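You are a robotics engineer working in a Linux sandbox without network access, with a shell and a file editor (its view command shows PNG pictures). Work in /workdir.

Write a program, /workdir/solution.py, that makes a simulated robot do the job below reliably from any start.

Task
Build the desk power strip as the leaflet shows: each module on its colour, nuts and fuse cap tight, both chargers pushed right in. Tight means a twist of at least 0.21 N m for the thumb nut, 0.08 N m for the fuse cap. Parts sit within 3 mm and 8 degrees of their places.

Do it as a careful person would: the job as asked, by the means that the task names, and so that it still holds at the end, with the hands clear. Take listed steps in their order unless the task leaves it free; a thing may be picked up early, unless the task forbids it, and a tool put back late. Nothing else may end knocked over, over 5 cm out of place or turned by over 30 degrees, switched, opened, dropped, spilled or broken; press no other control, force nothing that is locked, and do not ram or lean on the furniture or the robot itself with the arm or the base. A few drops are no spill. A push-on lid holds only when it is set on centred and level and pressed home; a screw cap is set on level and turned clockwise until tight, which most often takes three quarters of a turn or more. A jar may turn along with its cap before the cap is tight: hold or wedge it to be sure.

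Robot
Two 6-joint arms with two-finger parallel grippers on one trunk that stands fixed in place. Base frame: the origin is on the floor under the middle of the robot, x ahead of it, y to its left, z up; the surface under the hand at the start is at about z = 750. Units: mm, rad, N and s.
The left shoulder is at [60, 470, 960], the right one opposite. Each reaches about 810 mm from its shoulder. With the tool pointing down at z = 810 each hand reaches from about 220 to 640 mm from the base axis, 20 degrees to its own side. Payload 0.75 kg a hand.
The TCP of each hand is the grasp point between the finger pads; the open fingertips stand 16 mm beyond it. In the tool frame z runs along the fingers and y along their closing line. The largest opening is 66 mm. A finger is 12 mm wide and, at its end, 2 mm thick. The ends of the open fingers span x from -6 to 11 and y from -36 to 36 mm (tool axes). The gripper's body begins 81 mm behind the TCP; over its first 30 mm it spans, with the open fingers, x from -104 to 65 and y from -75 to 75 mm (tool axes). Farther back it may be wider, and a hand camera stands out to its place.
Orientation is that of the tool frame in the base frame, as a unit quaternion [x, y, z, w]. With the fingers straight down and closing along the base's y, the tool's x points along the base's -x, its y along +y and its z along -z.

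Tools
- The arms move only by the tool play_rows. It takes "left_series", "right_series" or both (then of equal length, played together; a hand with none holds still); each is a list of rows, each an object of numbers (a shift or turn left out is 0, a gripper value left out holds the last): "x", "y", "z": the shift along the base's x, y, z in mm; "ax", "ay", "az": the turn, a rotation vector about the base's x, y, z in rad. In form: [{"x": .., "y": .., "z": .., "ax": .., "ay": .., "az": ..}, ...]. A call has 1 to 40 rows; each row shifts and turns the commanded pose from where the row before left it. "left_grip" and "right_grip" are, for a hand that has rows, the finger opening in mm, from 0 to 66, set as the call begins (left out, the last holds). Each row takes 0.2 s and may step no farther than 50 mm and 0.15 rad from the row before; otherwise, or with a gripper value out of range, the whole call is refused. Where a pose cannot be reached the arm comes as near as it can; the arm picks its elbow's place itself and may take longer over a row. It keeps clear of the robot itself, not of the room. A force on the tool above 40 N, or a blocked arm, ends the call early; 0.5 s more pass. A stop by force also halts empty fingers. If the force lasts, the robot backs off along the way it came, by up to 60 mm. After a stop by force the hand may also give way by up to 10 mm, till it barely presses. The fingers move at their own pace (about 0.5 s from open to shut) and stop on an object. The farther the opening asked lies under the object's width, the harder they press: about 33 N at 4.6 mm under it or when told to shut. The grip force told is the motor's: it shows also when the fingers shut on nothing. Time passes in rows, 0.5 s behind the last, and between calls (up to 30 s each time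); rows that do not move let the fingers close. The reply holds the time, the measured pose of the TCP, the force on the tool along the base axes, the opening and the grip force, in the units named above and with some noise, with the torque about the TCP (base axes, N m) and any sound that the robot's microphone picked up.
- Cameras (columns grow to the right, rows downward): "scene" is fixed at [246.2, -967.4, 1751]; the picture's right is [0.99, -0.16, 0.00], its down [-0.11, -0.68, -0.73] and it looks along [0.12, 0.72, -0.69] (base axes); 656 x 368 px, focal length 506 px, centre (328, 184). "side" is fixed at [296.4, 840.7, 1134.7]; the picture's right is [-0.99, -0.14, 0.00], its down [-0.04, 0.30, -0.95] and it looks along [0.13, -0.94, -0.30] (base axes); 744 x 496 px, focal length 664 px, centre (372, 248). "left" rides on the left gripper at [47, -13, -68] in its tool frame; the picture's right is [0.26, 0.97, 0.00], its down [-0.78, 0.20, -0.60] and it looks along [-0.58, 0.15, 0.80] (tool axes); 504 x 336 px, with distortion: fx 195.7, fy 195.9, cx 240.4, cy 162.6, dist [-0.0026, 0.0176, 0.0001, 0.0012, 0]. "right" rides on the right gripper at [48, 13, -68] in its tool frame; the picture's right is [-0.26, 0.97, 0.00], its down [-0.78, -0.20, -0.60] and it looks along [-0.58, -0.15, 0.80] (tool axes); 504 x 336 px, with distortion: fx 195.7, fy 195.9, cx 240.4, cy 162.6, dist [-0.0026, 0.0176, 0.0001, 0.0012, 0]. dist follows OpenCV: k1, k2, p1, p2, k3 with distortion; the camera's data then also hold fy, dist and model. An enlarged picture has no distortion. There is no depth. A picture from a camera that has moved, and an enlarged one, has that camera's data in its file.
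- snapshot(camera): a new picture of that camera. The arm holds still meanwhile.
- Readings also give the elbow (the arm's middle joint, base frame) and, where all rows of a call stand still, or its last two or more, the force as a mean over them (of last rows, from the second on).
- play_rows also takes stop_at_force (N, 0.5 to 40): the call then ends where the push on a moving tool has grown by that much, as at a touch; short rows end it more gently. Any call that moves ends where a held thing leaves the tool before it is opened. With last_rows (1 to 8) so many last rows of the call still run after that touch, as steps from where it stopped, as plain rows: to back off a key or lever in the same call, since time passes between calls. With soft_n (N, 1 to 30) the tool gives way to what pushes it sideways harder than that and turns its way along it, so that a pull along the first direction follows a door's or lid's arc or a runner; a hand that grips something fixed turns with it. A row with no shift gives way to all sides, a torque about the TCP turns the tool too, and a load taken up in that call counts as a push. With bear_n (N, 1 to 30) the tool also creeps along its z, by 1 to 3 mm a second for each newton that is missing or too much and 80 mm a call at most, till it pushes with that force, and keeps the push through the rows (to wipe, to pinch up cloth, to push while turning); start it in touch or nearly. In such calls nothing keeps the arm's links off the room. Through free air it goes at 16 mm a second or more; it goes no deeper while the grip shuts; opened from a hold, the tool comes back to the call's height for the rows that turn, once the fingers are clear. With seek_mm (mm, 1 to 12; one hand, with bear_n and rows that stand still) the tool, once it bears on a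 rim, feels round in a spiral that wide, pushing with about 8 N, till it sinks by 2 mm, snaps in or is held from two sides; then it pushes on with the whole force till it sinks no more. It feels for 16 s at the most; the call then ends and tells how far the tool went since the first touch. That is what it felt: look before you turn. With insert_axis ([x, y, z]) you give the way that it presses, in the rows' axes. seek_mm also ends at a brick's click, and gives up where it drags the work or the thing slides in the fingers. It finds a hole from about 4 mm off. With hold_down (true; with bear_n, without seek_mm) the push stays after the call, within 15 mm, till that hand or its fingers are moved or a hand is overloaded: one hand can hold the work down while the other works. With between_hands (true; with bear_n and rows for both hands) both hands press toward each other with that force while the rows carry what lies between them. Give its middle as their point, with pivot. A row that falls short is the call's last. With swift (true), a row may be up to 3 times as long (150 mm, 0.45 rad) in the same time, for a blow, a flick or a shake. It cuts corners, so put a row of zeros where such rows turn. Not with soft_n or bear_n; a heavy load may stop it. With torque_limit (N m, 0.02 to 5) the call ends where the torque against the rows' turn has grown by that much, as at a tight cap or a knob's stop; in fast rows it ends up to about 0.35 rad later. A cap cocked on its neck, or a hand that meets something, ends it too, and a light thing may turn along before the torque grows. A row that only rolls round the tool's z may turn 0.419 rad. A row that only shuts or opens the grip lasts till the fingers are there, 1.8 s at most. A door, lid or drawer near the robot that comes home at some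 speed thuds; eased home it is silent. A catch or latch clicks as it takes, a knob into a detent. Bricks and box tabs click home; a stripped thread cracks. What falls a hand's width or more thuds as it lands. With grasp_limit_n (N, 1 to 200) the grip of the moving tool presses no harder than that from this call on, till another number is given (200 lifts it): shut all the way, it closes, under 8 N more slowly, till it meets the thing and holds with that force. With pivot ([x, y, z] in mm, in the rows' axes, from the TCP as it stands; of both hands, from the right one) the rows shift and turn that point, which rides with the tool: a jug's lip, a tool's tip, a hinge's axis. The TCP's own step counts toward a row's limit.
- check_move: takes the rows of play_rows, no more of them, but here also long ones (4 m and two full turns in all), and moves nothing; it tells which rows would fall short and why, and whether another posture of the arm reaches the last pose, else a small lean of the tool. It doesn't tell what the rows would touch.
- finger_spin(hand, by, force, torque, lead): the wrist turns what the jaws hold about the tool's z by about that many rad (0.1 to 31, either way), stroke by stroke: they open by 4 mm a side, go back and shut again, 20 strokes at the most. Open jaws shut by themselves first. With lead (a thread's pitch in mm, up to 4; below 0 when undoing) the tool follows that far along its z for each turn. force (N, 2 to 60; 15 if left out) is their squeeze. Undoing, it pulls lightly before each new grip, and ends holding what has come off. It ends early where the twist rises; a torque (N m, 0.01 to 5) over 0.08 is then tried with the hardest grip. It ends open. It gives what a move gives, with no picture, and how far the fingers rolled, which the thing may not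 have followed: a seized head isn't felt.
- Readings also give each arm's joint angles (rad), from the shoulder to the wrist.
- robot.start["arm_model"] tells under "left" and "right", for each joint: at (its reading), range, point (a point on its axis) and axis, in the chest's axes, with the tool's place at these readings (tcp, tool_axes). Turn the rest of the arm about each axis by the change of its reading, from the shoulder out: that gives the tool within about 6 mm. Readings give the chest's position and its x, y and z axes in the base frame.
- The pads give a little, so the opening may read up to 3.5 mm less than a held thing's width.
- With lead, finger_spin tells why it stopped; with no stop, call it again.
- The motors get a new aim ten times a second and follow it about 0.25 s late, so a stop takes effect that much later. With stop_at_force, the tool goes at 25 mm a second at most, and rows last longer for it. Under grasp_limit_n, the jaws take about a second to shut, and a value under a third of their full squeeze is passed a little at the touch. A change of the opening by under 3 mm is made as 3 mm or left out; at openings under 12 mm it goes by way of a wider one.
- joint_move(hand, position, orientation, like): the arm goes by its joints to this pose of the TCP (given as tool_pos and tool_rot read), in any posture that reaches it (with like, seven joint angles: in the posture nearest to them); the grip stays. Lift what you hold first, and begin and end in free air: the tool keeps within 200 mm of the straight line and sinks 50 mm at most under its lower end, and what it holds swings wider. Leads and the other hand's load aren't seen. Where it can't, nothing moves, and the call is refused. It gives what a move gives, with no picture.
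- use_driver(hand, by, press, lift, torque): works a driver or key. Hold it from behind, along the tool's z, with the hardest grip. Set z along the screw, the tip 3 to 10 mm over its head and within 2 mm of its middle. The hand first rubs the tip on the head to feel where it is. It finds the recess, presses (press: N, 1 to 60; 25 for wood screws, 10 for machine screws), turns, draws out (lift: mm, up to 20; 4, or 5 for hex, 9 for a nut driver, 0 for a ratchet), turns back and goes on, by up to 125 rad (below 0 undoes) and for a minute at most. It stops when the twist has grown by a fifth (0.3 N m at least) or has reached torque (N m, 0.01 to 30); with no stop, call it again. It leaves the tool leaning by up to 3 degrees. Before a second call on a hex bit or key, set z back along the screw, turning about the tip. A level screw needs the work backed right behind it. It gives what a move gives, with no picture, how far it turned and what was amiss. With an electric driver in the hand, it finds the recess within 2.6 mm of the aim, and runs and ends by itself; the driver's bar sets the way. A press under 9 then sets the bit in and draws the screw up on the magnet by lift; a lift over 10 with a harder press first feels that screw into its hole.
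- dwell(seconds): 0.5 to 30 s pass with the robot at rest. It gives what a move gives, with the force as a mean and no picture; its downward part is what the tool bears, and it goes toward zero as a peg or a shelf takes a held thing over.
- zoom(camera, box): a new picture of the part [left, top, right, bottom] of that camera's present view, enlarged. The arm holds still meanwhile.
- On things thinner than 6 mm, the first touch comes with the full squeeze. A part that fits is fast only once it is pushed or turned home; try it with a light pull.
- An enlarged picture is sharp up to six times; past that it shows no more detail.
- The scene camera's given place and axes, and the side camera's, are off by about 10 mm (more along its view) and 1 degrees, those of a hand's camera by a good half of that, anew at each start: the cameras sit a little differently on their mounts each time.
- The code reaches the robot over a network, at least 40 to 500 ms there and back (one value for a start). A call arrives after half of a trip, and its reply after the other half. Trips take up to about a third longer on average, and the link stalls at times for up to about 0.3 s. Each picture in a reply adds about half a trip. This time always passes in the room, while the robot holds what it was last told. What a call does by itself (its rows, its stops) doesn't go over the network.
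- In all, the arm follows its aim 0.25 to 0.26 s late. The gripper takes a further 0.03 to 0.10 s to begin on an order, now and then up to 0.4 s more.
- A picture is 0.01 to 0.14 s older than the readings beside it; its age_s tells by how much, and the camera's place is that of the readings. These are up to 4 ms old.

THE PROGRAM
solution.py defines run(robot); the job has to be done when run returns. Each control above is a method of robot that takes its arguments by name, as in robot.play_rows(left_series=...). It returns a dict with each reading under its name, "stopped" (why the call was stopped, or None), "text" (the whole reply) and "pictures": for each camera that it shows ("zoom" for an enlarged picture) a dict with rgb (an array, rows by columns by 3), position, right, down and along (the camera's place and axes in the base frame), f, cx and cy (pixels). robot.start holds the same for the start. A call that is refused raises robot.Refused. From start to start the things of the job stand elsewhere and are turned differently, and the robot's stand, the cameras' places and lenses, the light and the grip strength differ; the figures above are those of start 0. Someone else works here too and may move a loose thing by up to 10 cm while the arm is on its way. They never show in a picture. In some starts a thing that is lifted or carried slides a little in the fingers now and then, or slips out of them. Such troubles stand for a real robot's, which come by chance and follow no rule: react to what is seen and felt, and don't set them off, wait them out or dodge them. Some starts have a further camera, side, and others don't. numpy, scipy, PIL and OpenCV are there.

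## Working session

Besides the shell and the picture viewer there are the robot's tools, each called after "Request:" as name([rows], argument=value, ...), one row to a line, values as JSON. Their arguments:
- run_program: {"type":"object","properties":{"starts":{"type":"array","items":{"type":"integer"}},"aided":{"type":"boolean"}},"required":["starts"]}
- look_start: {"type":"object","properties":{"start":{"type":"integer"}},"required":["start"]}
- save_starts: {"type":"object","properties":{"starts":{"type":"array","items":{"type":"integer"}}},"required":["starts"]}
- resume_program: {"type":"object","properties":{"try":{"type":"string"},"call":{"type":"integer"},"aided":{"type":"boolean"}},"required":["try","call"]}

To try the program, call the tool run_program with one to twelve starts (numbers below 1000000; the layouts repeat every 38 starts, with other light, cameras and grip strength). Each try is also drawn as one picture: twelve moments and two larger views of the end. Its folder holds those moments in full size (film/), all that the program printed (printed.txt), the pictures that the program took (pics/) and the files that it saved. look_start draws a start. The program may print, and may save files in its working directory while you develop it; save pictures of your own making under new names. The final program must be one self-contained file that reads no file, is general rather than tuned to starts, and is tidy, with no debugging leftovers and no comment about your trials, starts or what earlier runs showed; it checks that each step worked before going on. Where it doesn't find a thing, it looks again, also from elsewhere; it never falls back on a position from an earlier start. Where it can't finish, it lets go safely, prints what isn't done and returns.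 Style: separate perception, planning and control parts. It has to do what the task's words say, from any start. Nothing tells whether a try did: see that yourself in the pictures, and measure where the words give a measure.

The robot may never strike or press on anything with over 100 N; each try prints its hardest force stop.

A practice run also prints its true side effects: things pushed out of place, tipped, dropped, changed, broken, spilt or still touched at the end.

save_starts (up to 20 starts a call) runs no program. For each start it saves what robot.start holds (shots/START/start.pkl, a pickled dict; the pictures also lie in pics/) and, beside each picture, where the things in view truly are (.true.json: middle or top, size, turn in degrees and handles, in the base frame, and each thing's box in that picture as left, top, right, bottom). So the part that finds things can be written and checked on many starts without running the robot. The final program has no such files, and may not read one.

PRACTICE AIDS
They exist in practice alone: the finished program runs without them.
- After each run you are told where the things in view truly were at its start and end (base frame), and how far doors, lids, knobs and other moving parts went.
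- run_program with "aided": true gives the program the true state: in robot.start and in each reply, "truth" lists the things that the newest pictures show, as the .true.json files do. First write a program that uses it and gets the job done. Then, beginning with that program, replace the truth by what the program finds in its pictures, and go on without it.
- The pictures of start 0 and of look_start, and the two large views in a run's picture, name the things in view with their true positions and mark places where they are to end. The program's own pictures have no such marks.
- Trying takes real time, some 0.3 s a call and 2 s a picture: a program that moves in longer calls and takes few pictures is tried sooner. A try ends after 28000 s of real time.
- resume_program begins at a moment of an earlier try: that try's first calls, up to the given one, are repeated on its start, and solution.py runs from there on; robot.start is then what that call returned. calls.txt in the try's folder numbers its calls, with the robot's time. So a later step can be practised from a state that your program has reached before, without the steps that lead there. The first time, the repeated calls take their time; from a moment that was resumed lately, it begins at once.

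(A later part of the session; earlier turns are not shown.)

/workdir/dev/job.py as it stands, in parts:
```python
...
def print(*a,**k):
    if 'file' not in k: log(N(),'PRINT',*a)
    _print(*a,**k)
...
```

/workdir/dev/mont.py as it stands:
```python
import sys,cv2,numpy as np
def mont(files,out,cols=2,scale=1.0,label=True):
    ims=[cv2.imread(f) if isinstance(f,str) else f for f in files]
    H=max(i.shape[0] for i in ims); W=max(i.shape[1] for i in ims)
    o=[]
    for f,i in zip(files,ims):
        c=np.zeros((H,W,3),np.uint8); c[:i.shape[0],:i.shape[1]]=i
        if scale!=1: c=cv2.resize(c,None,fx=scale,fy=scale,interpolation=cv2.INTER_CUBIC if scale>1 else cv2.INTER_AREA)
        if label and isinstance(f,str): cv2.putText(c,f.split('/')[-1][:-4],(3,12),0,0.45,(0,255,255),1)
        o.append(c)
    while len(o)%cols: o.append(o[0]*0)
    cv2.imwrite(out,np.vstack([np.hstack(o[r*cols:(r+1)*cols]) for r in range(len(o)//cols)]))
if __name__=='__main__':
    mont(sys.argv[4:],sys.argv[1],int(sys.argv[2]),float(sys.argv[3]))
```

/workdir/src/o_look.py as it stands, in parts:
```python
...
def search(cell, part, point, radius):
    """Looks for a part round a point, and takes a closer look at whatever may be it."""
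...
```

```bash
cd /workdir; cat dev/job.py | head -150
```

```text
# ---- logging and checkpoints round the real job
D57=np.array((1,1,1,57.3,57.3,57.3)); G=globals(); SPY=[None]
def N(): return SPY[0].n if SPY[0] else 0
def name_of(shape): return next((k for k,v in SHAPES.items() if v is shape),'strip')
def shot(view,shape,T,others,tag):
    im=(255*(view.rgb[...,::-1]/255.)**0.6).astype(np.uint8).copy()
    for p in view.project(visible_edges(view,shape,T,others)[0]):
        if abs(p).max()<5000: cv2.circle(im,tuple(np.round(p*4).astype(int)),2,(255,0,255),-1,cv2.LINE_AA,2)
    os.makedirs('o',exist_ok=True); cv2.imwrite(f'o/{view.n:04d}_{tag}.jpg',im)
def wrap_fn(owner,name,after=None,before=None):
    f=G[name] if owner is None else getattr(owner,name)
    def g(*a,**k):
        if before: before(*a,**k)
        r=f(*a,**k)
        if after: after(r,*a,**k)
        return r
    if owner is None: G[name]=g
    else: setattr(owner,name,g)
View.n=0
def _pic(v,*a,**k): v.n=N()
wrap_fn(Cell,'picture',_pic)
def _track(f,shape,T,views,sigma,spread,sweep,others=(),centre=None,axes=None,**k):
    c=pose(shape.centre if centre is None else centre); who=sys._getframe(2).f_code.co_name
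    log(N(),' ',who,name_of(shape),'+'.join(v.camera[0] for v in views),'d',(difference(f.pose@c,T@c)*D57).round(1),'sup %.2f'%f.support,f.count)
    for v in views[:2]: shot(v,shape,f.pose,others,name_of(shape).replace(' ','')+('' if v is views[0] else '2'))
wrap_fn(None,'track',_track)
def _fit(f,shape,T,views,sigma,reach,others=(),centre=None,*a,**k):
    who=sys._getframe(2).f_code.co_name
    if who in('sight_strip','sight_fitted'):
        c=pose(shape.centre if centre is None else centre)
        log(N(),' ',who,name_of(shape),views[0].camera[0],'d',(difference(f.pose@c,T@c)*D57).round(1)[:3],'sup %.2f'%f.support,f.count); shot(views[0],shape,f.pose,others,'m'+name_of(shape).replace(' ',''))
wrap_fn(None,'fit_pose',_fit)
def _ident(s,kind,point,views,board,others,seats=()):
    usual=sys._getframe(2).f_code.co_name=='inspect'
    if s.pose is not None:
        log(N(),'  inspect' if usual else '  cand',kind,'score %.2f'%s.score,apply(inverse(board),apply(s.pose,SHAPES[kind].centre)).round(0),'tilt %.0f'%(tilt_of(s.pose)/DEG))
        for v in views*usual: shot(v,SHAPES[kind],s.pose,others,'i')
wrap_fn(None,'identify_anyhow',_ident)
wrap_fn(None,'find_parts',lambda r,kinds,views,board,o:log(N(),'  found',len(r),'of',len(kinds),[(s.kind,round(float(s.score),2),apply(inverse(board),apply(s.pose,SHAPES[s.kind].centre)).astype(int).tolist(),int(tilt_of(s.pose)/DEG)) for s in r]))
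wrap_fn(None,'hollowness',lambda r,*a:r is not None and log(N(),'  hollow %.2f'%r))
wrap_fn(None,'pocket_places',lambda r,*a:log('pockets',r==POCKETS))
def _plan(r,cell,part,spare):
    log(N(),'PLAN',part.kind,MARGINS.index(spare),apply(inverse(cell.board.pose),part.middle).astype(int),r and ' '.join('%s:%s%.0f/w%.0f'%(s.action,s.side[0],180-tilt_of(s.pose@s.grasp.tool)/DEG,s.grasp.width) for s in r))
wrap_fn(None,'plan_for',_plan)
def _rows(r,link,name,**k):
    if r['stopped'] or 'heard' in r['text']: log(N(),'  STOP',(r['stopped'] or '')[:110],[l for l in r['text'].split('\n') if 'heard' in l])
wrap_fn(Link,'call',_rows)
wrap_fn(Hand,'arrive',lambda r,h,g,w:sys._getframe(2).f_code.co_name!='turn_once' and w<5 and log(N(),'  arrive',(difference(h.pose,g)*D57).round(1)))
wrap_fn(Hand,'shut_on',lambda r,h,w:(not r or sys._getframe(2).f_code.co_name!='turn_once') and log(N(),'  shut',h.side,w,h.opening,h.reading('grip_force')))
def _go(r,s,height,*a):
    T=inverse(s.goal(0))@s.hand.pose@s.hand.grip
    log(N(),'  go %.1f'%height,'at',T[:3,3].round(1),(rotvec(T)*57.3).round(1),'off %.1f'%s.place()[0],'Fz',s.hand.reading('ft_force')[2])
wrap_fn(Insertion,'go',_go)
wrap_fn(Insertion,'plug_in',lambda r,s:(_go(r,s,-2),log(N(),'  plugged',r)))
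wrap_fn(Insertion,'rub_in',before=lambda s:log(N(),'  RUB'))
wrap_fn(Insertion,'feel_in',lambda r,s,f:_go(r,s,-1))
wrap_fn(Insertion,'look',lambda r,s:_go(r,s,0))
wrap_fn(Insertion,'post_witness',lambda r,s:log(N(),'  witness',s.witness and (apply(s.witness.pose,s.cell.rig.mount(s.witness.side)[:3,3])-s.mouth(s.far)).round(0)))
wrap_fn(Screwing,'run',before=lambda s:log(N(),'SCREW',s.part.kind,s.stroke.side,'lean %.0f'%(180-tilt_of(s.grasp.tool)/DEG),'%.1f rad'%(s.stroke.first-s.stroke.last)))
wrap_fn(Screwing,'hold_down',lambda r,s:log(N(),'  hold',apply(inverse(s.cell.housing.pose),apply(s.cell.other(s.hand).pose,FINGERTIP)).round(1),'lean %.0f'%(180-tilt_of(s.cell.other(s.hand).pose)/DEG),s.cell.other(s.hand).reading('ft_force')))
wrap_fn(Screwing,'sweep',lambda r,s,end,pitch=0,**k:k and log(N(),'  turned %.2f'%(s.stroke.first-s.spin()),'z %.1f'%s.part.seat[2],'tool off',(difference(s.hand.pose,s.tool(s.spin()))*D57).round(1),'open',s.hand.opening,'twist %.2f'%Screwing_twist(s)))
Screwing_twist=Screwing.twist; TW=[]
wrap_fn(Screwing,'twist',lambda r,s:TW.append(round(r,2)))
wrap_fn(Screwing,'cinch',lambda r,s:log(N(),'  cinch',s.is_tight(),TW,s.hand.opening,s.hand.reading('grip_force')),lambda s:TW.clear())
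wrap_fn(None,'fuse_in_stand',lambda r,T,views,o:log(N(),'  stood %.2f'%r.score,difference(r.pose,T)[:3].round(1)))
wrap_fn(None,'banding',lambda r,*a:sys._getframe(3).f_code.co_name!='identify' and log(N(),'  banding %.2f'%r))
wrap_fn(None,'sight_from_side',lambda r,c,p,e,*a:log(N(),'  side',p.kind,e,r is not None and (p.seat+r).round(1)))
wrap_fn(None,'find_leaflet',lambda r,*a:log('leaflet',r is not None))
for _n in ('set_down','inspect','search','relocate_long','confirm','hand_over','lay'): wrap_fn(None,_n,before=lambda *a,_n=_n:log(N(),_n.upper(),getattr(a[1],'kind','')))
_print=print
def print(*a,**k):
    if 'file' not in k: log(N(),'PRINT',*a)
    _print(*a,**k)
def _checkpoint(cell,parts):
    cell.first_views=[]
    for v in cell.frames.values(): v.rgb=None; v.tints={}
    save('c%d'%N(),(cell,N()))
wrap_fn(None,'advance',before=_checkpoint)
# fault injection, for development only
if DROPS:
    CH=[None]; _travel=Cell.travel
    def travel(cell,hand,goal,**k):
        part=hand.load
        if CH[0] is None: CH[0]=np.random.default_rng(int(abs(cell.board.pose[0,3])*1000))
        if part and part.sure and not hasattr(part,'dropped') and sys._getframe(1).f_code.co_name=='run':
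            part.dropped=True
            if CH[0].random()<DROPS/100*(0.6 if part.kind in POCKETS else 0.5 if part.kind=='cover' else 1.3):
                way=free_way(hand.side,hand.joints,joints_for(hand.side,goal),hand.bodies,cell.obstacles(hand))
                if way:
                    hand.follow(way[:max(1,int(len(way)*min(1,CH[0].uniform(0.25,1.1))))],30.0)
                    log(N(),'DROP',part.kind,apply(inverse(cell.board.pose),apply(hand.pose@hand.grip,part.shape.centre)).round(0))
                    hand.set_opening(hand.width+7,3)
        return _travel(cell,hand,goal,**k)
    Cell.travel=travel
    _build,_is_done=build,is_done
    def is_done(part): return _is_done(part) or hasattr(part,'skipped')
    def build(cell):
        while due(cell):
            try: _build(cell)
            except Trouble as t:
                print('SKIP',t)
                for p in due(cell)[1]:
                    if cell.holder(p): set_down(cell,cell.holder(p))
                    p.skipped=True
def _truth(cell,kind):
    tr=SPY[0].last or []
    for t in (tr.get('things',[]) if isinstance(tr,dict) else tr):
        if isinstance(t,dict) and 'centre' in t and 'tilt' in t and t.get('name','').endswith(kind):
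            log(N(),'    true',t['name'],apply(inverse(cell.board.pose),np.array(t['centre'],float)).round(0),'tilt',t['tilt'])
wrap_fn(None,'inspect',lambda r,cell,part:_truth(cell,part.kind))
_run=run
def run(robot):
    spy=SPY[0]=Spy(robot); t0=time.process_time()
    if RESUME:
        cell,spy.n=load(RESUME,spy); cell.link.robot=spy
        class Made:
            def __new__(c,r): return cell
        G['Cell']=Made; G['survey']=lambda c:None; G['take_stock']=lambda c,v:None
    G['LEAFLET_STEPS']=LEAFLET_STEPS[:UPTO]; G['MOST_TROUBLES']=TROUBLES
    _run(spy)
    _print('calls',spy.n,'cpu %.0f'%(time.process_time()-t0))
```

```bash
cd /workdir; ls runs/033_start54/o | awk -F_ '$1>=169 && $1<=265' | tr '\n' ' '; python3 dev/mont.py /tmp/m.png 3 0.8 runs/033_start54/o/0169_* runs/033_start54/o/0171_* runs/033_start54/o/0238_* runs/033_start54/o/0256_* runs/033_start54/o/0262_* runs/033_start54/o/0264_charg*
```

```text
0169_chargingmodule.jpg 0171_chargingmodule.jpg 0182_networkmodule.jpg 0184_networkmodule.jpg 0190_networkmodule.jpg 0192_networkmodule.jpg 0202_networkmodule.jpg 0204_networkmodule.jpg 0210_networkmodule.jpg 0212_networkmodule.jpg 0212_strip.jpg 0214_networkmodule.jpg 0214_strip.jpg 0216_networkmodule.jpg 0216_strip.jpg 0222_networkmodule.jpg 0222_strip.jpg 0227_mnetworkmodule.jpg 0227_strip.jpg 0231_i.jpg 0233_i.jpg 0236_chargingmodule.jpg 0238_chargingmodule.jpg 0249_i.jpg 0251_i.jpg 0254_chargingmodule.jpg 0256_chargingmodule.jpg 0262_chargingmodule.jpg 0264_chargingmodule.jpg 0264_strip.jpg 
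```

View /tmp/m.png

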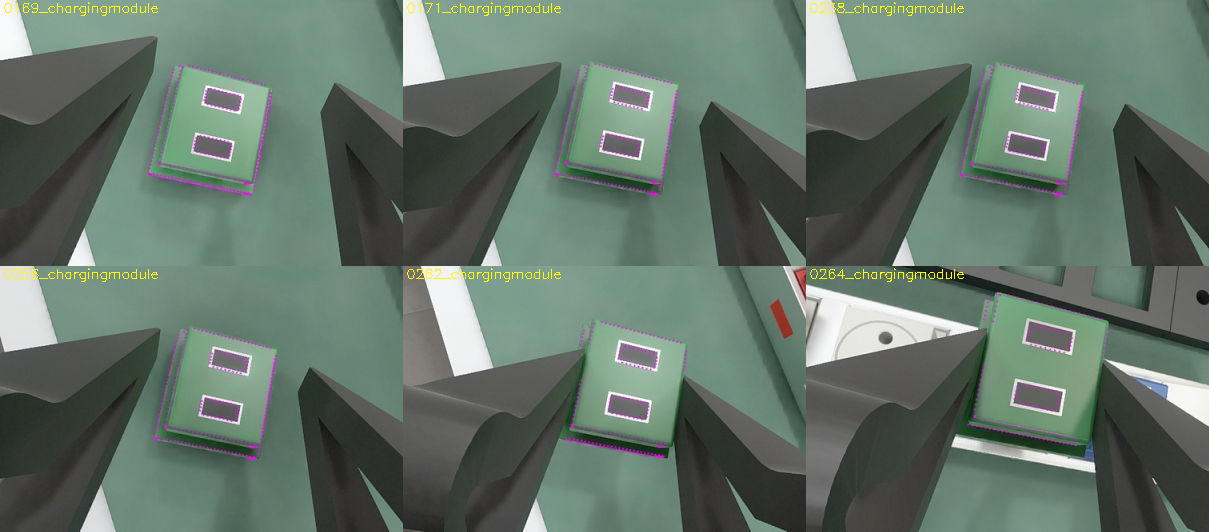

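```bash
cd /workdir; grep -l "has left" runs/03[0-2]*/dev.txt runs/02[89]*/dev.txt 2>/dev/null; for f in $(grep -l "has left" runs/03[0-2]*/dev.txt runs/02[89]*/dev.txt 2>/dev/null); do echo "== $f"; grep -B4 -A7 "has left" $f | grep -v "sight_strip" | cut -c1-150 | head -14; done
```

```text
runs/031_start12/dev.txt
runs/032_start50/dev.txt
runs/032_start51/dev.txt
runs/032_start73/dev.txt
runs/029_start12/dev.txt
== runs/031_start12/dev.txt
122   sight_loose socket module l d [-0.3  0.3  1.1 -0.1 -0.2 -0.1] sup 0.86 342
124   sight_loose socket module l d [ 0.   0.3 -0.  -0.1  0.  -0. ] sup 0.85 318
126   arrive [ 0.9 -0.2 -0.3  0.1 -0.1 -0.4]
127   shut left 38 37.2 33.1
129 PRINT Trying again: the socket module has left the left hand.
132 PLAN charging module 13.0 [-265  110   17] pick:l30/w38 seat:l30/w38
135   sight_loose charging module l d [-0.7  0.1  1.5 -0.  -0.1  0.5] sup 0.91 257
137   sight_loose charging module l d [ 0.1 -0.2  0.  -0.  -0.1 -0. ] sup 0.87 229
139   arrive [-0.2 -0.6  0.1 -0.1  0.  -0.1]
140   shut left 38 36.9 33.0
143   sight_load charging module l d [ 0.1 -0.2 -2.6  0.3 -0.7  0.4] sup 0.80 171
143 PLAN charging module 13.0 [-266  111   57] seat:l31/w38
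== runs/032_start50/dev.txt
262   arrive [-0.7 -1.  -0.6 -0.   0.3  0.1]
263   shut right 28 25.5 28.2
266   sight_load nut r d [ 0.8  0.5  0.  -0.5 -0.1  0.1] sup 0.93 102
266 PLAN nut 13.0 [ 68 -22  45] seat:r10/w28
267 PRINT Trying again: the nut has left the right hand.
269 PLAN nut 13.0 [-156 -148    8] pick:l0/w28 seat:l0/w28
273   sight_loose nut l d [-1.2  0.6  1.6 -0.1 -0.4 -0. ] sup 0.80 139
275   sight_loose nut l d [ 0.1 -0.1 -0.1  0.1 -0.3  0.1] sup 0.83 140
278   arrive [-1.2  1.4 -1.1  0.4  0.1 -0.5]
279   shut left 28 26.0 28.2
282   sight_load nut l d [ 0.2 -0.4 -0.5 -0.1 -0.2 -0. ] sup 0.81 114
282 PLAN nut 13.0 [-156 -149   51] seat:l0/w28
== runs/032_start51/dev.txt
292   arrive [-0.4  0.1 -0.  -0.   0.3 -0.3]
293   shut left 28 26.6 31.3
296   sight_load nut l d [ 0.1 -0.   0.3  0.  -0.1  0. ] sup 0.85 117
296 PLAN nut 13.0 [-237 -102   50] seat:l0/w28
297 PRINT Trying again: the nut has left the left hand.
299 PLAN nut 13.0 [ 152 -113    8] pick:r10/w28 seat:r10/w28
303   sight_loose nut r d [ 0.2  0.5  1.7  0.5 -0.   0. ] sup 0.78 140
305   sight_loose nut r d [-0.3 -0.1 -0.6 -0.1  0.1  0.1] sup 0.79 140
307   arrive [-0.6 -0.5 -0.4 -0.1 -0.1  0.3]
308   shut right 28 25.2 30.8
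311   sight_load nut r d [ 1.3  2.1  0.3 -0.5 -0.3  0.1] sup 0.85 104
311 PLAN nut 13.0 [ 154 -115   44] seat:r10/w28
== runs/032_start73/dev.txt
267   arrive [-0.5  1.3 -1.   0.   0.2  0.3]
268   shut left 19 18.4 29.3
271   sight_load cover l d [-12.7  -0.2  -0.3  -0.3  -5.3   1.1] sup 0.58 148
271 PLAN cover 13.0 [  1 118  44] seat:l33/w19
272 PRINT Trying again: the cover has left the left hand.
275 RELOCATE_LONG cover
283   find_long cover l+r d [ 9.8  0.9  0.2 -0.   0.  -2. ] sup 0.75 1044
283 PLAN cover 13.0 [ -1 127   6] None
283 PLAN cover 6.0 [ -1 127   6] pick:l30/w19 seat:l30/w19
287   sight_loose cover l d [-0.7  1.3  0.1 -0.1 -0.   0.1] sup 0.79 188
289   sight_loose cover l d [ 0.2 -0.6 -0.2  0.2 -0.2  0.1] sup 0.73 208
291   arrive [ 0.2 -1.  -0.1 -0.1  0.  -0.2]
== runs/029_start12/dev.txt
46   sight_loose fuse module l d [-0.   0.1 -0.1  0.   0.  -0. ] sup 0.85 298
49   shut left 38 36.9 32.8
52   sight_load fuse module l d [-0.7  0.3 -5.2  0.1  0.3 -0. ] sup 0.84 244
52 PLAN fuse module 13.0 [-276   20   61] seat:l0/w38
53 PRINT Trying again: the fuse module has left the left hand.
55 PLAN switch module 13.0 [  48 -150   18] pick:l0/w38 seat:l0/w38
58   sight_loose switch module l d [ 0.6 -0.  -0.2 -0.1  0.2  0.1] sup 0.87 326
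60   sight_loose switch module l d [-0.1  0.   0.   0.1  0.  -0. ] sup 0.88 324
63   shut left 38 36.9 33.1
66   sight_load switch module l d [-0.1  0.5 -0.   0.2 -0.3  0.4] sup 0.86 275
66 PLAN switch module 13.0 [  48 -150   60] seat:l1/w38
--
82 PLAN socket module 13.0 [-367   75   17] pick:l0/w38 seat:l0/w38
85   sight_loose socket module l d [-0.9  0.1  1.6 -0.3 -0.2 -0.1] sup 0.88 318
```

```bash
cd /workdir; cat > /tmp/z.py <<'E'
import glob,re,collections,numpy as np
S=collections.defaultdict(list)
for f in glob.glob('runs/03[23]_*/dev.txt'):
    acc=None
    for l in open(f):
        m=re.search(r'sight_loose (.*?) [lr] d \[(.*?)\]',l)
        if m:
            d=np.array(m.group(2).split(),float)
            acc=(m.group(1),(acc[1] if acc else 0)+d[2])
        elif ' arrive' in l and acc:
            S[acc[0]].append(acc[1]); acc=None
        elif 'PLAN' in l: acc=None
for k,v in S.items(): v=np.array(v); print(k,len(v),'mean %.2f sd %.2f'%(v.mean(),v.std()),np.sort(v)[[0,1,-2,-1]].round(1))
E
python3 /tmp/z.py
```

```text
fuse module 16 mean 0.62 sd 0.48 [-0.3 -0.3  1.3  1.5]
switch module 16 mean 0.27 sd 1.36 [-2.3 -2.1  2.3  2.7]
socket module 36 mean 1.40 sd 1.23 [-1.  -0.9  3.5  3.7]
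charging module 33 mean -0.04 sd 1.56 [-3.8 -3.7  1.9  2. ]
network module 30 mean 0.30 sd 0.84 [-1.5 -1.2  1.8  2.1]
cover 19 mean 0.36 sd 0.35 [-0.1 -0.1  0.9  1.2]
nut 37 mean 0.96 sd 1.39 [-2.5 -2.   3.5  3.6]
fuse 3 mean -1.97 sd 0.66 [-2.7 -2.1 -2.1 -1.1]
cap 15 mean -0.23 sd 1.63 [-3.9 -1.8  2.1  2.5]
charger 31 mean 0.11 sd 1.25 [-3.  -2.1  1.6  1.9]
stood fuse 10 mean -0.31 sd 0.57 [-1.8 -0.7  0.2  0.2]
```

```bash
cd /workdir; awk '$1>=280 && $1<=790' runs/033_start52/dev.txt | grep -vE "turned|sight_strip|cand" | cut -c1-150 | head -90
```

```text
281   sight_load nut r d [ 0.4  0.9 -0.4  0.6 -0.2  0. ] sup 0.89 113
281 PLAN nut 0 [147 -86  53] seat:r10/w28
282 DROP nut [174.   3.  91.]
283 PRINT Trying again: the nut has left the right hand.
286 PLAN nut 0 [-220  -62    8] pick:l0/w28 seat:l0/w28
290   sight_loose nut l d [ 0.4 -0.9  1.7 -0.  -0.4 -0.1] sup 0.85 140
292   sight_loose nut l d [-0.2 -0.  -0.2  0.   0.1 -0. ] sup 0.84 140
294   arrive [ 0.3 -0.6 -0.7  0.1 -0.1 -0.2]
295   shut left 28 26.9 24.4
298   sight_load nut l d [-0.7 -0.8  0.1 -0.1  0.3 -0.1] sup 0.88 116
298 PLAN nut 0 [-220  -63   53] seat:l0/w28
299 DROP nut [-198.   22.  100.]
300 PRINT Trying again: the nut has left the left hand.
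303 INSPECT nut
309     true thumb nut [-204.  -16.    8.] tilt 180
309     true thumb nut [174. -76.   8.] tilt 0
309 SEARCH nut
313 INSPECT nut
317   inspect nut score 0.91 [173. -74.  10.] tilt 0
317     true thumb nut [-204.  -16.    8.] tilt 180
317     true thumb nut [174. -76.   8.] tilt 0
317 PLAN nut 0 [172 -74   8] pick:r10/w28 seat:r10/w28
320   sight_loose nut r d [0.5 0.6 1.4 0.4 0.1 0. ] sup 0.80 141
322   sight_loose nut r d [-0.1  0.   0.4 -0.  -0.   0. ] sup 0.82 142
324   arrive [-1.2 -0.3 -1.1  0.6 -0.1  0.4]
325   shut right 28 25.6 24.0
328   sight_load nut r d [ 0.  -0.  -0.1  0.5 -0.3 -0. ] sup 0.90 99
328 PLAN nut 0 [174 -76  51] seat:r9/w28
331   witness [-206.   70.   89.]
333   sight_load nut r+l d [-0.2 -0.1  0.3 -0.6  0.5  0. ] sup 0.81 179
333   go 0.0 at [  0.8   0.2 100.2] [-0.2 -0.7 -0.2] off 0.9 Fz -1.4
334   go 80.0 at [-0.7  2.4 80.1] [-0.  -0.2  0.2] off 2.5 Fz 3.9
336   sight_load nut r+l d [ 0.2  0.1 -0.3  0.2 -0.2  0. ] sup 0.84 172
336   go 0.0 at [-0.9  2.6 79.5] [ 0.1 -0.1  0.2] off 2.8 Fz 3.9
337   go 73.0 at [ 0.6 -1.  69.9] [-0.2 -0.   0.2] off 1.2 Fz -2.4
339   sight_load nut r+l d [-0.3 -0.2  0.6 -0.1  0.2 -0. ] sup 0.87 154
339   go 0.0 at [ 0.7 -0.8 68.8] [-0.6 -0.2  0.2] off 1.1 Fz -2.4
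340   go 62.0 at [ 0.5 -0.9 63. ] [ 0.   0.2 -0.3] off 1.0 Fz 1.5
341   go 56.0 at [-0.1  0.3 56.2] [0.3 0.2 0.1] off 0.3 Fz 4.2
342   go 52.2 at [-0.1  0.1 53.7] [0.2 0.  0.2] off 0.1 Fz 5.9
344   sight_load nut r+l d [-0.3  0.   0.2 -0.1  0.9  0. ] sup 0.81 155
344   go 0.0 at [ 0.1 -1.9 54.1] [-0.5 -0.2 -0.3] off 1.9 Fz 5.9
348   sight_fitted nut r d [-1.5 -0.1 -0.3] sup 0.86 144
348 SCREW nut right lean 10 2.8 rad
354   hold [-111.1    1.3   46.8] lean 16 [3.0, -0.1, 13.0]
357   sight_fitted nut r d [-0.4 -0.5  0.9] sup 0.92 141
359   arrive [ 1.   0.2  2.2  0.3 -0.5 -0.1]
360   shut right 28 25.3 24.2
365   arrive [ 1.  -1.4 -1.   0.1  0.2 -0.1]
366   shut right 28 26.9 24.0
371   arrive [ 1.4 -0.1 -0.1  0.4 -0.1  0. ]
372   shut right 28 25.3 24.3
377   arrive [-0.7 -1.  -1.1  0.   0.2 -0.2]
378   shut right 28 26.9 24.0
383   arrive [ 1.4 -0.1 -0.  -0.  -0.2  0.3]
384   shut right 28 25.3 24.1
389   arrive [ 0.3 -0.1  0.6  0.1 -0.1  0. ]
390   shut right 28 26.9 23.1
396   arrive [ 1.2 -0.8 -0.5  0.1 -0.1  0.3]
397   shut right 28 25.6 24.4
402   sight_fitted nut r d [-1.  -0.3 -0.1] sup 0.90 141
403   arrive [-0.6  1.2 -0.7  0.   0.3  0.3]
404   shut right 28 26.9 24.1
409   arrive [ 0.9  0.1  1.   0.3 -0.1 -0.3]
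410   shut right 28 25.6 23.7
415   arrive [ 1.  -0.6  1.3  0.   0.3  0.1]
416   shut right 28 26.9 24.3
421   arrive [-0.3 -0.1 -1.4 -0.2  0.2  0.1]
422   shut right 28 25.3 23.5
427   arrive [-0.3 -1.3 -1.6  0.   0.3  0.2]
428   shut right 28 26.9 23.6
433   arrive [ 0.4  0.   0.9  0.3 -0.   0.3]
434   shut right 28 25.3 24.3
439   sight_fitted nut r d [-0.4 -0.5  0.5] sup 0.89 141
441   arrive [-0.9 -0.6  1.4  0.1  0.3  0.1]
442   shut right 28 26.9 23.8
443   STOP stopped in row 28 (right hand): the torque grew by the amount asked; the commanded pose is now the measured on []
447   arrive [ 1.4  0.6  0.3  0.3 -0.1  0. ]
448   shut right 28 26.9 23.4
469   cinch True [-0.03, 0.08, 0.19, 0.21, 0.24, 0.24, 0.32, 0.42, 0.33, 0.21, 0.1, 0.22, 0.19, 0.29, 0.38, 0.23, 0.33, 0.32, 0.47, 0.36, 0.42] 23.4 2
477   sight_fitted nut r d [-0.8  0.  -0.6] sup 0.77 137
477   side nut 22 [195.   -0.7  46. ]
477 INSPECT nut
483   inspect nut score 0.23 [-206.   14.    8.] tilt 90
483     true thumb nut [-204.  -15.    8.] tilt 180
483     true thumb nut [198.  35.  54.] tilt 0
483 SEARCH nut
487 INSPECT nut
492   inspect nut score 0.52 [-149.   34.   49.] tilt 99
492     true thumb nut [-204.  -15.    8.] tilt 180
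```

```bash
cd /workdir; cat src/g_find.py
```

```text
# ======================================================================================
# Perception: finding the loose parts by their colours and their edges.
# ======================================================================================

def colour_match(kind, T, views, others):
    """How much a part at this pose has its kind's colour in the views."""
    tinted, shares = SHAPES["fuse body" if kind == "fuse" else kind], []
    for view in views:
        eye = apply(inverse(T), view.eye)
        facing = (unit(eye - tinted.skin) * tinted.normals).sum(1) > 0.3
        points = (tinted.skin - tinted.normals)[facing][::3]
        points = apply(T, points[~SHAPES[kind].hides(points, eye, -1.5)])
        shares += list(view.colour_at(COLOURS[kind], points[view.shows(points, others)]))
    return np.mean(shares) if shares else 0.3


def banding(T, views, others):
    """How much the metal ends of a fuse at this pose differ from its body in the views."""
    contrasts = []
    for view in views:
        toward = 3.0 * unit(apply(inverse(T), view.eye) * (1, 1, 0))
        for end, body in ((3, 9), (29, 23)):
            points = apply(T, [about_z(a) @ toward + z * EZ for z in (end, body) for a in (-0.6, 0, 0.6)])
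            if view.shows(points, others).all():
                metal, white = view.look_up(view.smooth, view.project(points)).reshape(2, 3, 3)
                contrasts.append(np.abs(metal - white).mean() / (white.mean() + 8))
    return np.mean(contrasts) if contrasts else 0.2


def ground_at(board, point):
    """The height of the board or the table under a point."""
    return BOARD_Z if (np.abs(apply(inverse(board), point)[:2]) < BOARD_SIZE / 2).all() else TABLE_Z


def top_at(point, bodies, board):
    """The height of what is uppermost under a point."""
    ground = ground_at(board, point)
    plumb = np.array([(point[0], point[1], ground + z) for z in range(0, 100, 2)])
    hidden = np.zeros(len(plumb), bool)
    for shape, T in bodies:
        hidden |= shape.hides(apply(inverse(T), plumb), apply(inverse(T), plumb[-1] + 100 * EZ), 0.0)
    return ground + 2.0 * hidden.sum()


def resting(kind, rotation, point, ground):
    """The pose of a part that lies on the ground, turned so, with its middle over the point."""
    shape = SHAPES[kind]
    lowest = ((shape.skin - shape.centre) @ rotation[2]).min()
    return pose((point[0], point[1], ground - lowest), rotation) @ pose(-shape.centre)


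def trued(kind, T):
    """The same pose, a round part being spun about its axis till its y lies level."""
    if kind not in ROUND or math.sin(tilt_of(T)) < 0.02:
        return T
    return T @ turn(EZ * math.atan2(T[2, 1], T[2, 0]))


def unspun(kind, T, before):
    """The same pose, a round part being spun about its axis as it was before."""
    return pose(T[:3, 3], turn_onto(before[:3, 2], T[:3, 2]) @ before[:3, :3]) if kind in ROUND else T


def stands(kind, board):
    return [board @ pose((x, y, IN_STAND[kind])) for x, y in STANDS.get(kind, ())]


def laid_flat(kind, T, board):
    """The pose in which a part near T lies flat on the ground or in its stand, or None if it doesn't."""
    T = trued(kind, T)
    middle = apply(T, SHAPES[kind].centre)
    axis = np.abs(T[2, :3]).argmax()
    up = T[:3, axis] * np.sign(T[2, axis])
    sunk = IN_STAND.get(kind, 0.0) if T[2, 2] > 0.9 else 0.0
    flat = resting(kind, turn_onto(up, EZ) @ T[:3, :3], middle, ground_at(board, middle) + sunk)
    off = difference(flat @ pose(SHAPES[kind].centre), T @ pose(SHAPES[kind].centre))
    return flat if abs(off[2]) < 2.5 and norm(off[3:]) * SHAPES[kind].radius < 2.0 else None


# How a part may lie: as it mostly does, flat on any of its sides, or leaning on something.
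AS_USUAL, FLAT, ANYHOW = range(3)


def likely_rotations(kind, lying):
    if lying == ANYHOW:
        return list(Rotation.random(110 if kind in ROUND else 220, random_state=1).as_matrix())
    rotations = []
    for rest in USUAL_RESTS[kind] if lying == AS_USUAL else RESTS[kind]:
        upright = abs(rest[2, 2]) > 0.9
        yaws = [0] if upright and kind in ROUND else range(0, 180 if upright else 360, 15)
        rotations += [about_z(yaw * DEG) @ rest for yaw in yaws]
    return rotations


def best_views(views, point, others, count):
    """The hands' views that show the surroundings of a point best."""
    ball = point + 14 * np.vstack([np.eye(3), -np.eye(3)[:2]])
    views = [view for view in views if view.camera in SIDES]
    worth = [view.shows(ball, others).mean() ** 2 * min(view.scale(point), 1.5) for view in views]
    return [views[k] for k in np.argsort(worth)[::-1][:count] if worth[k] > 0.05]


def credit(kind, fit, views, others):
    """How well the views bear out a part at a fitted pose, from 0 to 1."""
    colour = ramp(colour_match(kind, fit.pose, views, others), 0.05, 0.35) if kind in COLOURS else 1.0
    bands = ramp(banding(fit.pose, views, others), 0.06, 0.16) if kind == "fuse" else 1.0
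    return fit.support * colour * bands * ramp(fit.count, 15, 60)


Sighting = collections.namedtuple("Sighting", "score kind pose")
LOOSE_SIGMA, SNUG_SIGMA = (6, 6, 5, 0.2, 0.2, 0.2), (0.5, 0.5, 0.5, 0.02, 0.02, 0.02)


def fuse_in_stand(T, views, others):
    """The sighting of a fuse in the stand at T; others are the bodies around it, but for the board."""
    fit = fit_pose(SHAPES["stood fuse"], T, views, (3, 3, 1, 0.01, 0.01, 0.01), 7, others)
    others = others + [(SHAPES["board"], fit.pose @ pose((*-np.array(STANDS["fuse"][0]), 0)))]
    alone = fit_pose(SHAPES["fuse"], fit.pose, views, SNUG_SIGMA, 3, others)
    return Sighting(credit("fuse", alone, views, others), "fuse", fit.pose)


def sunken(shape, T, board):
    points = apply(T, shape.skin)
    lowest = points[points[:, 2].argmin()]
    return lowest[2] < ground_at(board, lowest) - 5


def rough_poses(kind, point, grounds, views, others, lying):
    """A few poses near a point, on one of these grounds, from which to fit a part."""
    shape = SHAPES[kind]

    def best(starts, shifts, step, count):
        return promising(shape, starts, np.array(list(shifts)), views[:3], step, others, count, colour=COLOURS[kind])

    starts = [resting(kind, rotation, point, ground)
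              for ground in grounds for rotation in likely_rotations(kind, lying)]
    across = steps_within(16, 4)
    if lying != ANYHOW:
        return best(starts, itertools.product(across, across, [0]), 4.0, 3 if lying == AS_USUAL else 6)
    starts = best(starts, itertools.product(across, across, (0, 6)), 4.0, 14)
    tips = np.random.default_rng(0).normal(0, 0.2, (12, 3))
    starts += [swung(T, apply(T, shape.centre), tip) for T in starts for tip in tips]
    return best(starts, itertools.product((-3, 0, 3), repeat=3), 3.0, 8)


def identify(kind, point, views, board, others, lying, seats=()):
    """The best pose for a part of this kind near a point, where it may also be in a stand or in one of the seats."""
    shape, around_it = SHAPES[kind], others + [(SHAPES["board"], board)]
    views = best_views(views, point, around_it, 6)
    if not views:
        return Sighting(0.0, kind, None)
    starts = [T for T in stands(kind, board) + list(seats) if norm(T[:2, 3] - point[:2]) < 30]
    if kind == "fuse" and starts and starts[0][2, 3] < BOARD_Z + 1:
        stood = fuse_in_stand(starts.pop(0), views, others)
        if stood.score > 0.5:
            return stood._replace(score=max(stood.score, 0.7))
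    beneath = [point] if lying == AS_USUAL else np.vstack([point, around(point, 14.0)])
    grounds = {ground_at(board, point)} | {top_at(spot, others, board) for spot in beneath}
    starts += rough_poses(kind, point, sorted(grounds), views, around_it, lying)
    fits = [fit_pose(shape, T, views, LOOSE_SIGMA, 6, around_it) for T in starts]
    fits = [fit for fit in fits if not sunken(shape, fit.pose, board)] or fits
    fits = [fit._replace(support=credit(kind, fit, views, around_it) + 0.01 * fit.support) for fit in fits]
    fit = fit_pose(shape, best_fit(fits).pose, views, LOOSE_SIGMA, 3, around_it)
    witnesses = sum(len(visible_edges(view, shape, fit.pose, around_it)[0]) > 25 for view in views)
    return Sighting(credit(kind, fit, views, around_it) * (1.0 if witnesses > 1 else 0.8), kind, fit.pose)


def identify_anyhow(kind, point, views, board, others, seats=()):
    """The best pose for a part near a point, however it lies."""
    best = Sighting(0.0, kind, None)
    for lying in (AS_USUAL, FLAT, ANYHOW):
        if best.score < 0.72:
            best = max(best, identify(kind, point, views, board, others, lying, seats), key=lambda seen: seen.score)
    return best


def search_grid(board, others, aloft):
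    """Points at the height of a part's middle, and which of them are open: those beside the bodies,
    or else those on top of the housing and the cover."""
    xs, ys = np.arange(-620, 621, 5.0), np.arange(-190, 301, 5.0)
    grid = apply(board, np.stack(np.meshgrid(xs, ys, [18.0], indexing="ij"), -1).reshape(-1, 3))
    is_open = np.full(len(grid), not aloft)
    for shape, T in others:
        within = np.abs(apply(inverse(T), grid - 10 * EZ) - shape.centre) < shape.half + 3
        if not aloft:
            is_open &= ~within.all(1)
        elif shape.radius > 200 and shape is not SHAPES["leaflet"]:
            over = within[:, :2].all(1)
            grid[over, 2] = np.maximum(grid[over, 2], BOARD_Z + (60 if shape is SHAPES["housing"] else 26))
            is_open |= over
    return grid, is_open, (len(xs), len(ys))


def likely_spots(colours, views, board, others, aloft=False):
    """For each colour, the places where the views show it together with edges, the likeliest first."""
    grid, is_open, size = search_grid(board, others, aloft)
    seen, busy, tinted = np.zeros(len(grid)), np.zeros(len(grid)), np.zeros((len(colours), len(grid)))
    for view in views:
        beyond = grid + (grid - view.eye) * (8 if aloft else 16) / (view.eye[2] - grid[:, 2:])
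        shown = is_open.copy()
        shown[is_open] = view.shows(beyond[is_open], others, 4.0)
        points = grid[shown]
        seen[shown] += 1
        busy[shown] += view.look_up(cv2.blur(np.linalg.norm(view.field(1.0), axis=2), (5, 5)), view.project(points))
        for row, colour in zip(tinted, colours):
            row[shown] += view.colour_at(colour, points)

    def spread(values, width):
        return cv2.GaussianBlur((values / (seen + 0.5)).reshape(size), (0, 0), width)

    def without_ridges(image):
        ridges = [cv2.morphologyEx(image, cv2.MORPH_OPEN, np.ones(bar, np.uint8)) for bar in ((17, 1), (1, 17))]
        return (image - np.maximum(*ridges)).ravel()

    beside_board = np.maximum(np.abs(apply(inverse(board), grid)[:, :2]) - BOARD_SIZE / 2, 0)
    spots = {}
    for row, colour in zip(tinted, colours):
        standing_out = np.maximum(spread(row, 1.5) - (0.5 if colour == "white" else 1.0) * spread(row, 7.0), 0)
        worth = without_ridges(standing_out * spread(busy, 2.0) ** (2 if colour == "white" else 1))
        worth *= (is_open | (not aloft)) / (1 + (beside_board ** 2).sum(1) / 60 ** 2)
        spots[colour] = []
        while len(spots[colour]) < 7 and worth.max() > 0.004:
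            spots[colour].append(grid[worth.argmax()])
            worth[np.linalg.norm(grid - spots[colour][-1], axis=1) < 30] = 0
    return spots


def overlaps(sighting, others, board):
    """Whether a sighted part would reach deep into another body, or into a stand that isn't its own."""
    shape = SHAPES[sighting.kind]
    core = apply(sighting.pose, shape.centre + 0.6 * (shape.skin - shape.centre))
    others = others + [(SHAPES["board"], board)] * (sighting.kind not in STANDS)
    return any(other.gap(apply(inverse(place), core), 1.0) < 0 for other, place in others)


def find_parts(kinds, views, board, others):
    """Sightings of as many of these parts as the views show; others are the bodies known on the board."""
    wanted, others, found = list(kinds), list(others), []

    def accept(sightings, least):
        for sighting in sorted(sightings, key=lambda sighting: -sighting.score):
            if sighting.score > least and sighting.kind in wanted and not overlaps(sighting, others, board):
                wanted.remove(sighting.kind)
                others.append((SHAPES[sighting.kind], sighting.pose))
                found.append(sighting)

    for lying, count, least in ((AS_USUAL, 6, 0.65), (AS_USUAL, 6, 0.57), (FLAT, 3, 0.57), (ANYHOW, 3, 0.53)):
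        colours, sightings = sorted({COLOURS[kind] for kind in wanted}), []
        for colour, spots in likely_spots(colours, views, board, others).items() if colours else ():
            for spot in spots[:count]:
                if all(norm(apply(seen.pose, SHAPES[seen.kind].centre) - spot) > 34 for seen in found):
                    sightings += [identify(kind, spot, views, board, others, lying)
                                  for kind in sorted(set(wanted)) if COLOURS[kind] == colour]
                    accept(sightings, 0.75)
        accept(sightings, least)
    return found


def find_lost(kind, views, board, others, seats):
    """Sightings of what may be a lost part, on the board or on the strip, the best first."""
    colour, sightings = COLOURS[kind], []
    rows = [likely_spots([colour], views, board, others, aloft)[colour][:5] for aloft in (False, True)]
    for spot in itertools.chain(*itertools.zip_longest(*rows)):
        if spot is not None and all(seen.score < 0.72 for seen in sightings):
            sighting = identify_anyhow(kind, spot, views, board, others, seats)
            if sighting.score > 0.42 and not overlaps(sighting, others, board):
                sightings.append(sighting)
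    return sorted(sightings, key=lambda sighting: -sighting.score)


def find_leaflet(views, board, others):
    """The pose of the leaflet behind the board, or None if the views don't show it."""
    shape, guess = SHAPES["leaflet"], board @ pose((-50, 225, TABLE_Z - BOARD_Z))
    views = sorted(views, key=lambda view: -len(visible_edges(view, shape, guess)[0]))[:5]
    fit = track(shape, guess, views, (8, 8, 1, 0.003, 0.003, 0.03), 70, 0.22, others, (0, 40, 70))
    return fit.pose if fit.support > 0.53 else None


def pocket_places(views, housing):
    """For each kind of module, where along the housing the pockets of its colour lie."""
    kinds = [kind for kind, xs in POCKETS.items() for _ in xs]
    patch = np.array([(x, y, POCKET_FLOOR + 0.3) for x in (-7, 0, 7) for y in (-7, 0, 7)])
    match = 0.1 * np.eye(len(kinds))
    for k, x in enumerate(POCKET_XS):
        points = apply(housing, patch + x * EX)
        shown = [(view, points[view.shows(points, [(SHAPES["housing"], housing)])]) for view in views]
        for n, kind in enumerate(kinds):
            match[n, k] += np.concatenate([[0]] + [view.colour_at(COLOURS[kind], at) for view, at in shown]).mean()
    places = collections.defaultdict(list)
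    for n, k in zip(*linear_sum_assignment(match, maximize=True)):
        places[kinds[n]].append(POCKET_XS[k])
    return dict(places)


def hollowness(view, T, others):
    """How much darker than its rim the middle of the cap's lower end looks, or None if that is out of sight."""
    if unit(view.eye - T[:3, 3]) @ T[:3, 2] > -0.3:
        return None
    T = track(SHAPES["cap"], T, [view], (2, 2, 1, 0.03, 0.03, 0.03), 6, 0.0, others, axes=view.pose[:3, :3]).pose
    angles = np.arange(24) * math.pi / 12
    ring = np.c_[np.cos(angles), np.sin(angles), 0 * angles]
    levels = []
    for points in (np.vstack([2 * ring, 5 * ring]), 10.5 * ring):
        points = apply(T, points - 0.3 * EZ)
        shown = view.shows(points, others)
        if shown.mean() < 0.6:
            return None
        levels.append(np.median(view.look_up(view.smooth, view.project(points[shown])).mean(1)) + 4)
    return 1 - levels[0] / levels[1]


def cap_right_way(T, views, others):
    """The cap's pose with its lower end where the views show the hollow, or None if they can't tell."""
    middle = pose(SHAPES["cap"].centre)
    both = [T, T @ middle @ turn(EY * math.pi) @ inverse(middle)]
    seen = [[value for view in views if (value := hollowness(view, end, others)) is not None] for end in both]
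    depths = [np.mean(values) if values else 0.25 for values in seen]
    return both[int(np.argmax(depths))] if abs(depths[0] - depths[1]) > 0.08 else None
```

```bash
cd /workdir; ls runs/033_start52/pics | awk -F_ '$1+0>=477 && $1+0<=492' | tr '\n' ' '; python3 dev/mont.py /tmp/m.png 2 0.9 runs/033_start52/o/0481_i* runs/033_start52/o/0483_i* $(ls runs/033_start52/pics/*.png | awk -F/ '{n=$NF+0} n>=484 && n<=487'); awk '$1>=590 && $1<=660' runs/033_start52/dev.txt | grep -vE "turned|sight_strip|arrive|shut" | cut -c1-150 | head -50
```

```text
489_zoom.json 489_zoom.png 592 PRINT Trying again: the nut is not to be found.
594 INSPECT nut
598   inspect nut score 0.13 [-204.   13.   12.] tilt 91
598     true thumb nut [-204.  -15.    8.] tilt 180
598     true thumb nut [198.  35.  54.] tilt 0
598 SEARCH nut
602   cand nut score 0.67 [-205.  -12.    8.] tilt 4
602   cand nut score 0.62 [-143.   27.   53.] tilt 118
602   cand nut score 0.83 [-142.   49.   45.] tilt 56
602   cand nut score 0.88 [-142.   51.   41.] tilt 56
602   cand nut score 0.70 [-136.   15.   22.] tilt 73
602 INSPECT nut
606   inspect nut score 0.64 [-205.  -12.    6.] tilt 1
606     true thumb nut [-204.  -15.    8.] tilt 180
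606     true thumb nut [198.  35.  54.] tilt 0
606 PLAN nut 0 [-205  -11    8] pick:l0/w28 seat:l0/w28
609   sight_loose nut l d [ 0.7 -0.6 -2.  -0.1  0.6 -0. ] sup 0.69 140
611   sight_loose nut l d [ 0.1 -0.  -0.5 -0.3  0.   0.2] sup 0.64 140
617   sight_load nut l d [ 0.3 -1.2 -0.9  0.1 -1.  -0.3] sup 0.71 116
617 PLAN nut 0 [-204   -8   49] seat:l1/w28
619   witness [-266.  -71.  133.]
621   sight_load nut l+r d [ 0.1 -0.  -0.2  0.3  0.5  0. ] sup 0.60 204
621   go 0.0 at [-2.2  1.2 95.9] [-0.7  0.6  0. ] off 2.5 Fz 3.1
622   go 80.0 at [-1.9 -1.  77.8] [-0.3  0.1  0. ] off 2.2 Fz 2.9
624   sight_load nut l+r d [-0.2  0.   0.7 -0.4  0.  -0. ] sup 0.54 192
624   go 0.0 at [-2.4 -0.2 74.6] [-0.4 -0.2 -0. ] off 2.4 Fz 2.9
626   sight_load nut l+r d [ 0.3 -0.1 -0.8  0.5 -0.1  0. ] sup 0.60 192
626   go 0.0 at [-2.2 -2.4 77.9] [-0.2  0.3  0.1] off 3.3 Fz 2.9
627   go 68.0 at [ 0.4  0.9 70.2] [ 0.4 -0.1  0.1] off 1.0 Fz 2.0
628   go 62.0 at [ 0.7 -2.8 60.7] [-0.3 -0.1 -0.5] off 2.8 Fz 3.1
629   go 56.0 at [ 0.1 -1.4 53.6] [-0.3  0.1 -0.1] off 1.4 Fz 1.9
630   go 52.2 at [ 0.6 -1.8 49.2] [-0.3  0.1 -0. ] off 1.9 Fz 1.0
632   sight_load nut l+r d [-0.  -0.  -0.1 -0.3 -0.8 -0. ] sup 0.61 198
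632   go 0.0 at [-0.8 -2.1 47.7] [ 0.2 -0.1  0.1] off 2.2 Fz 1.0
636   sight_fitted nut l d [ 0.6 -0.5  1.3] sup 0.30 141
636 CONFIRM nut
640   sight_fitted nut l d [0.3 0.1 0.8] sup 0.16 144
642   sight_fitted nut l d [-0.6 -0.4  1.9] sup 0.20 144
644   sight_fitted nut l d [-0.3  1.  -2.5] sup 0.28 143
644   side nut 45 False
644 PRINT Trying again: the nut does not sit right.
646 RELOCATE_LONG housing
651   find_long strip l+r d [-0.6 -0.6  0.3  0.1 -0.   0.3] sup 0.70 580
651 INSPECT nut
656   inspect nut score 0.78 [-194.   41.   50.] tilt 178
656     true thumb nut [-193.   34.   54.] tilt 180
656     true thumb nut [198.  35.  54.] tilt 0
656 SEARCH nut
660   cand nut score 0.79 [-194.   41.   50.] tilt 179
660   cand nut score 0.79 [-142.   48.   47.] tilt 59
```

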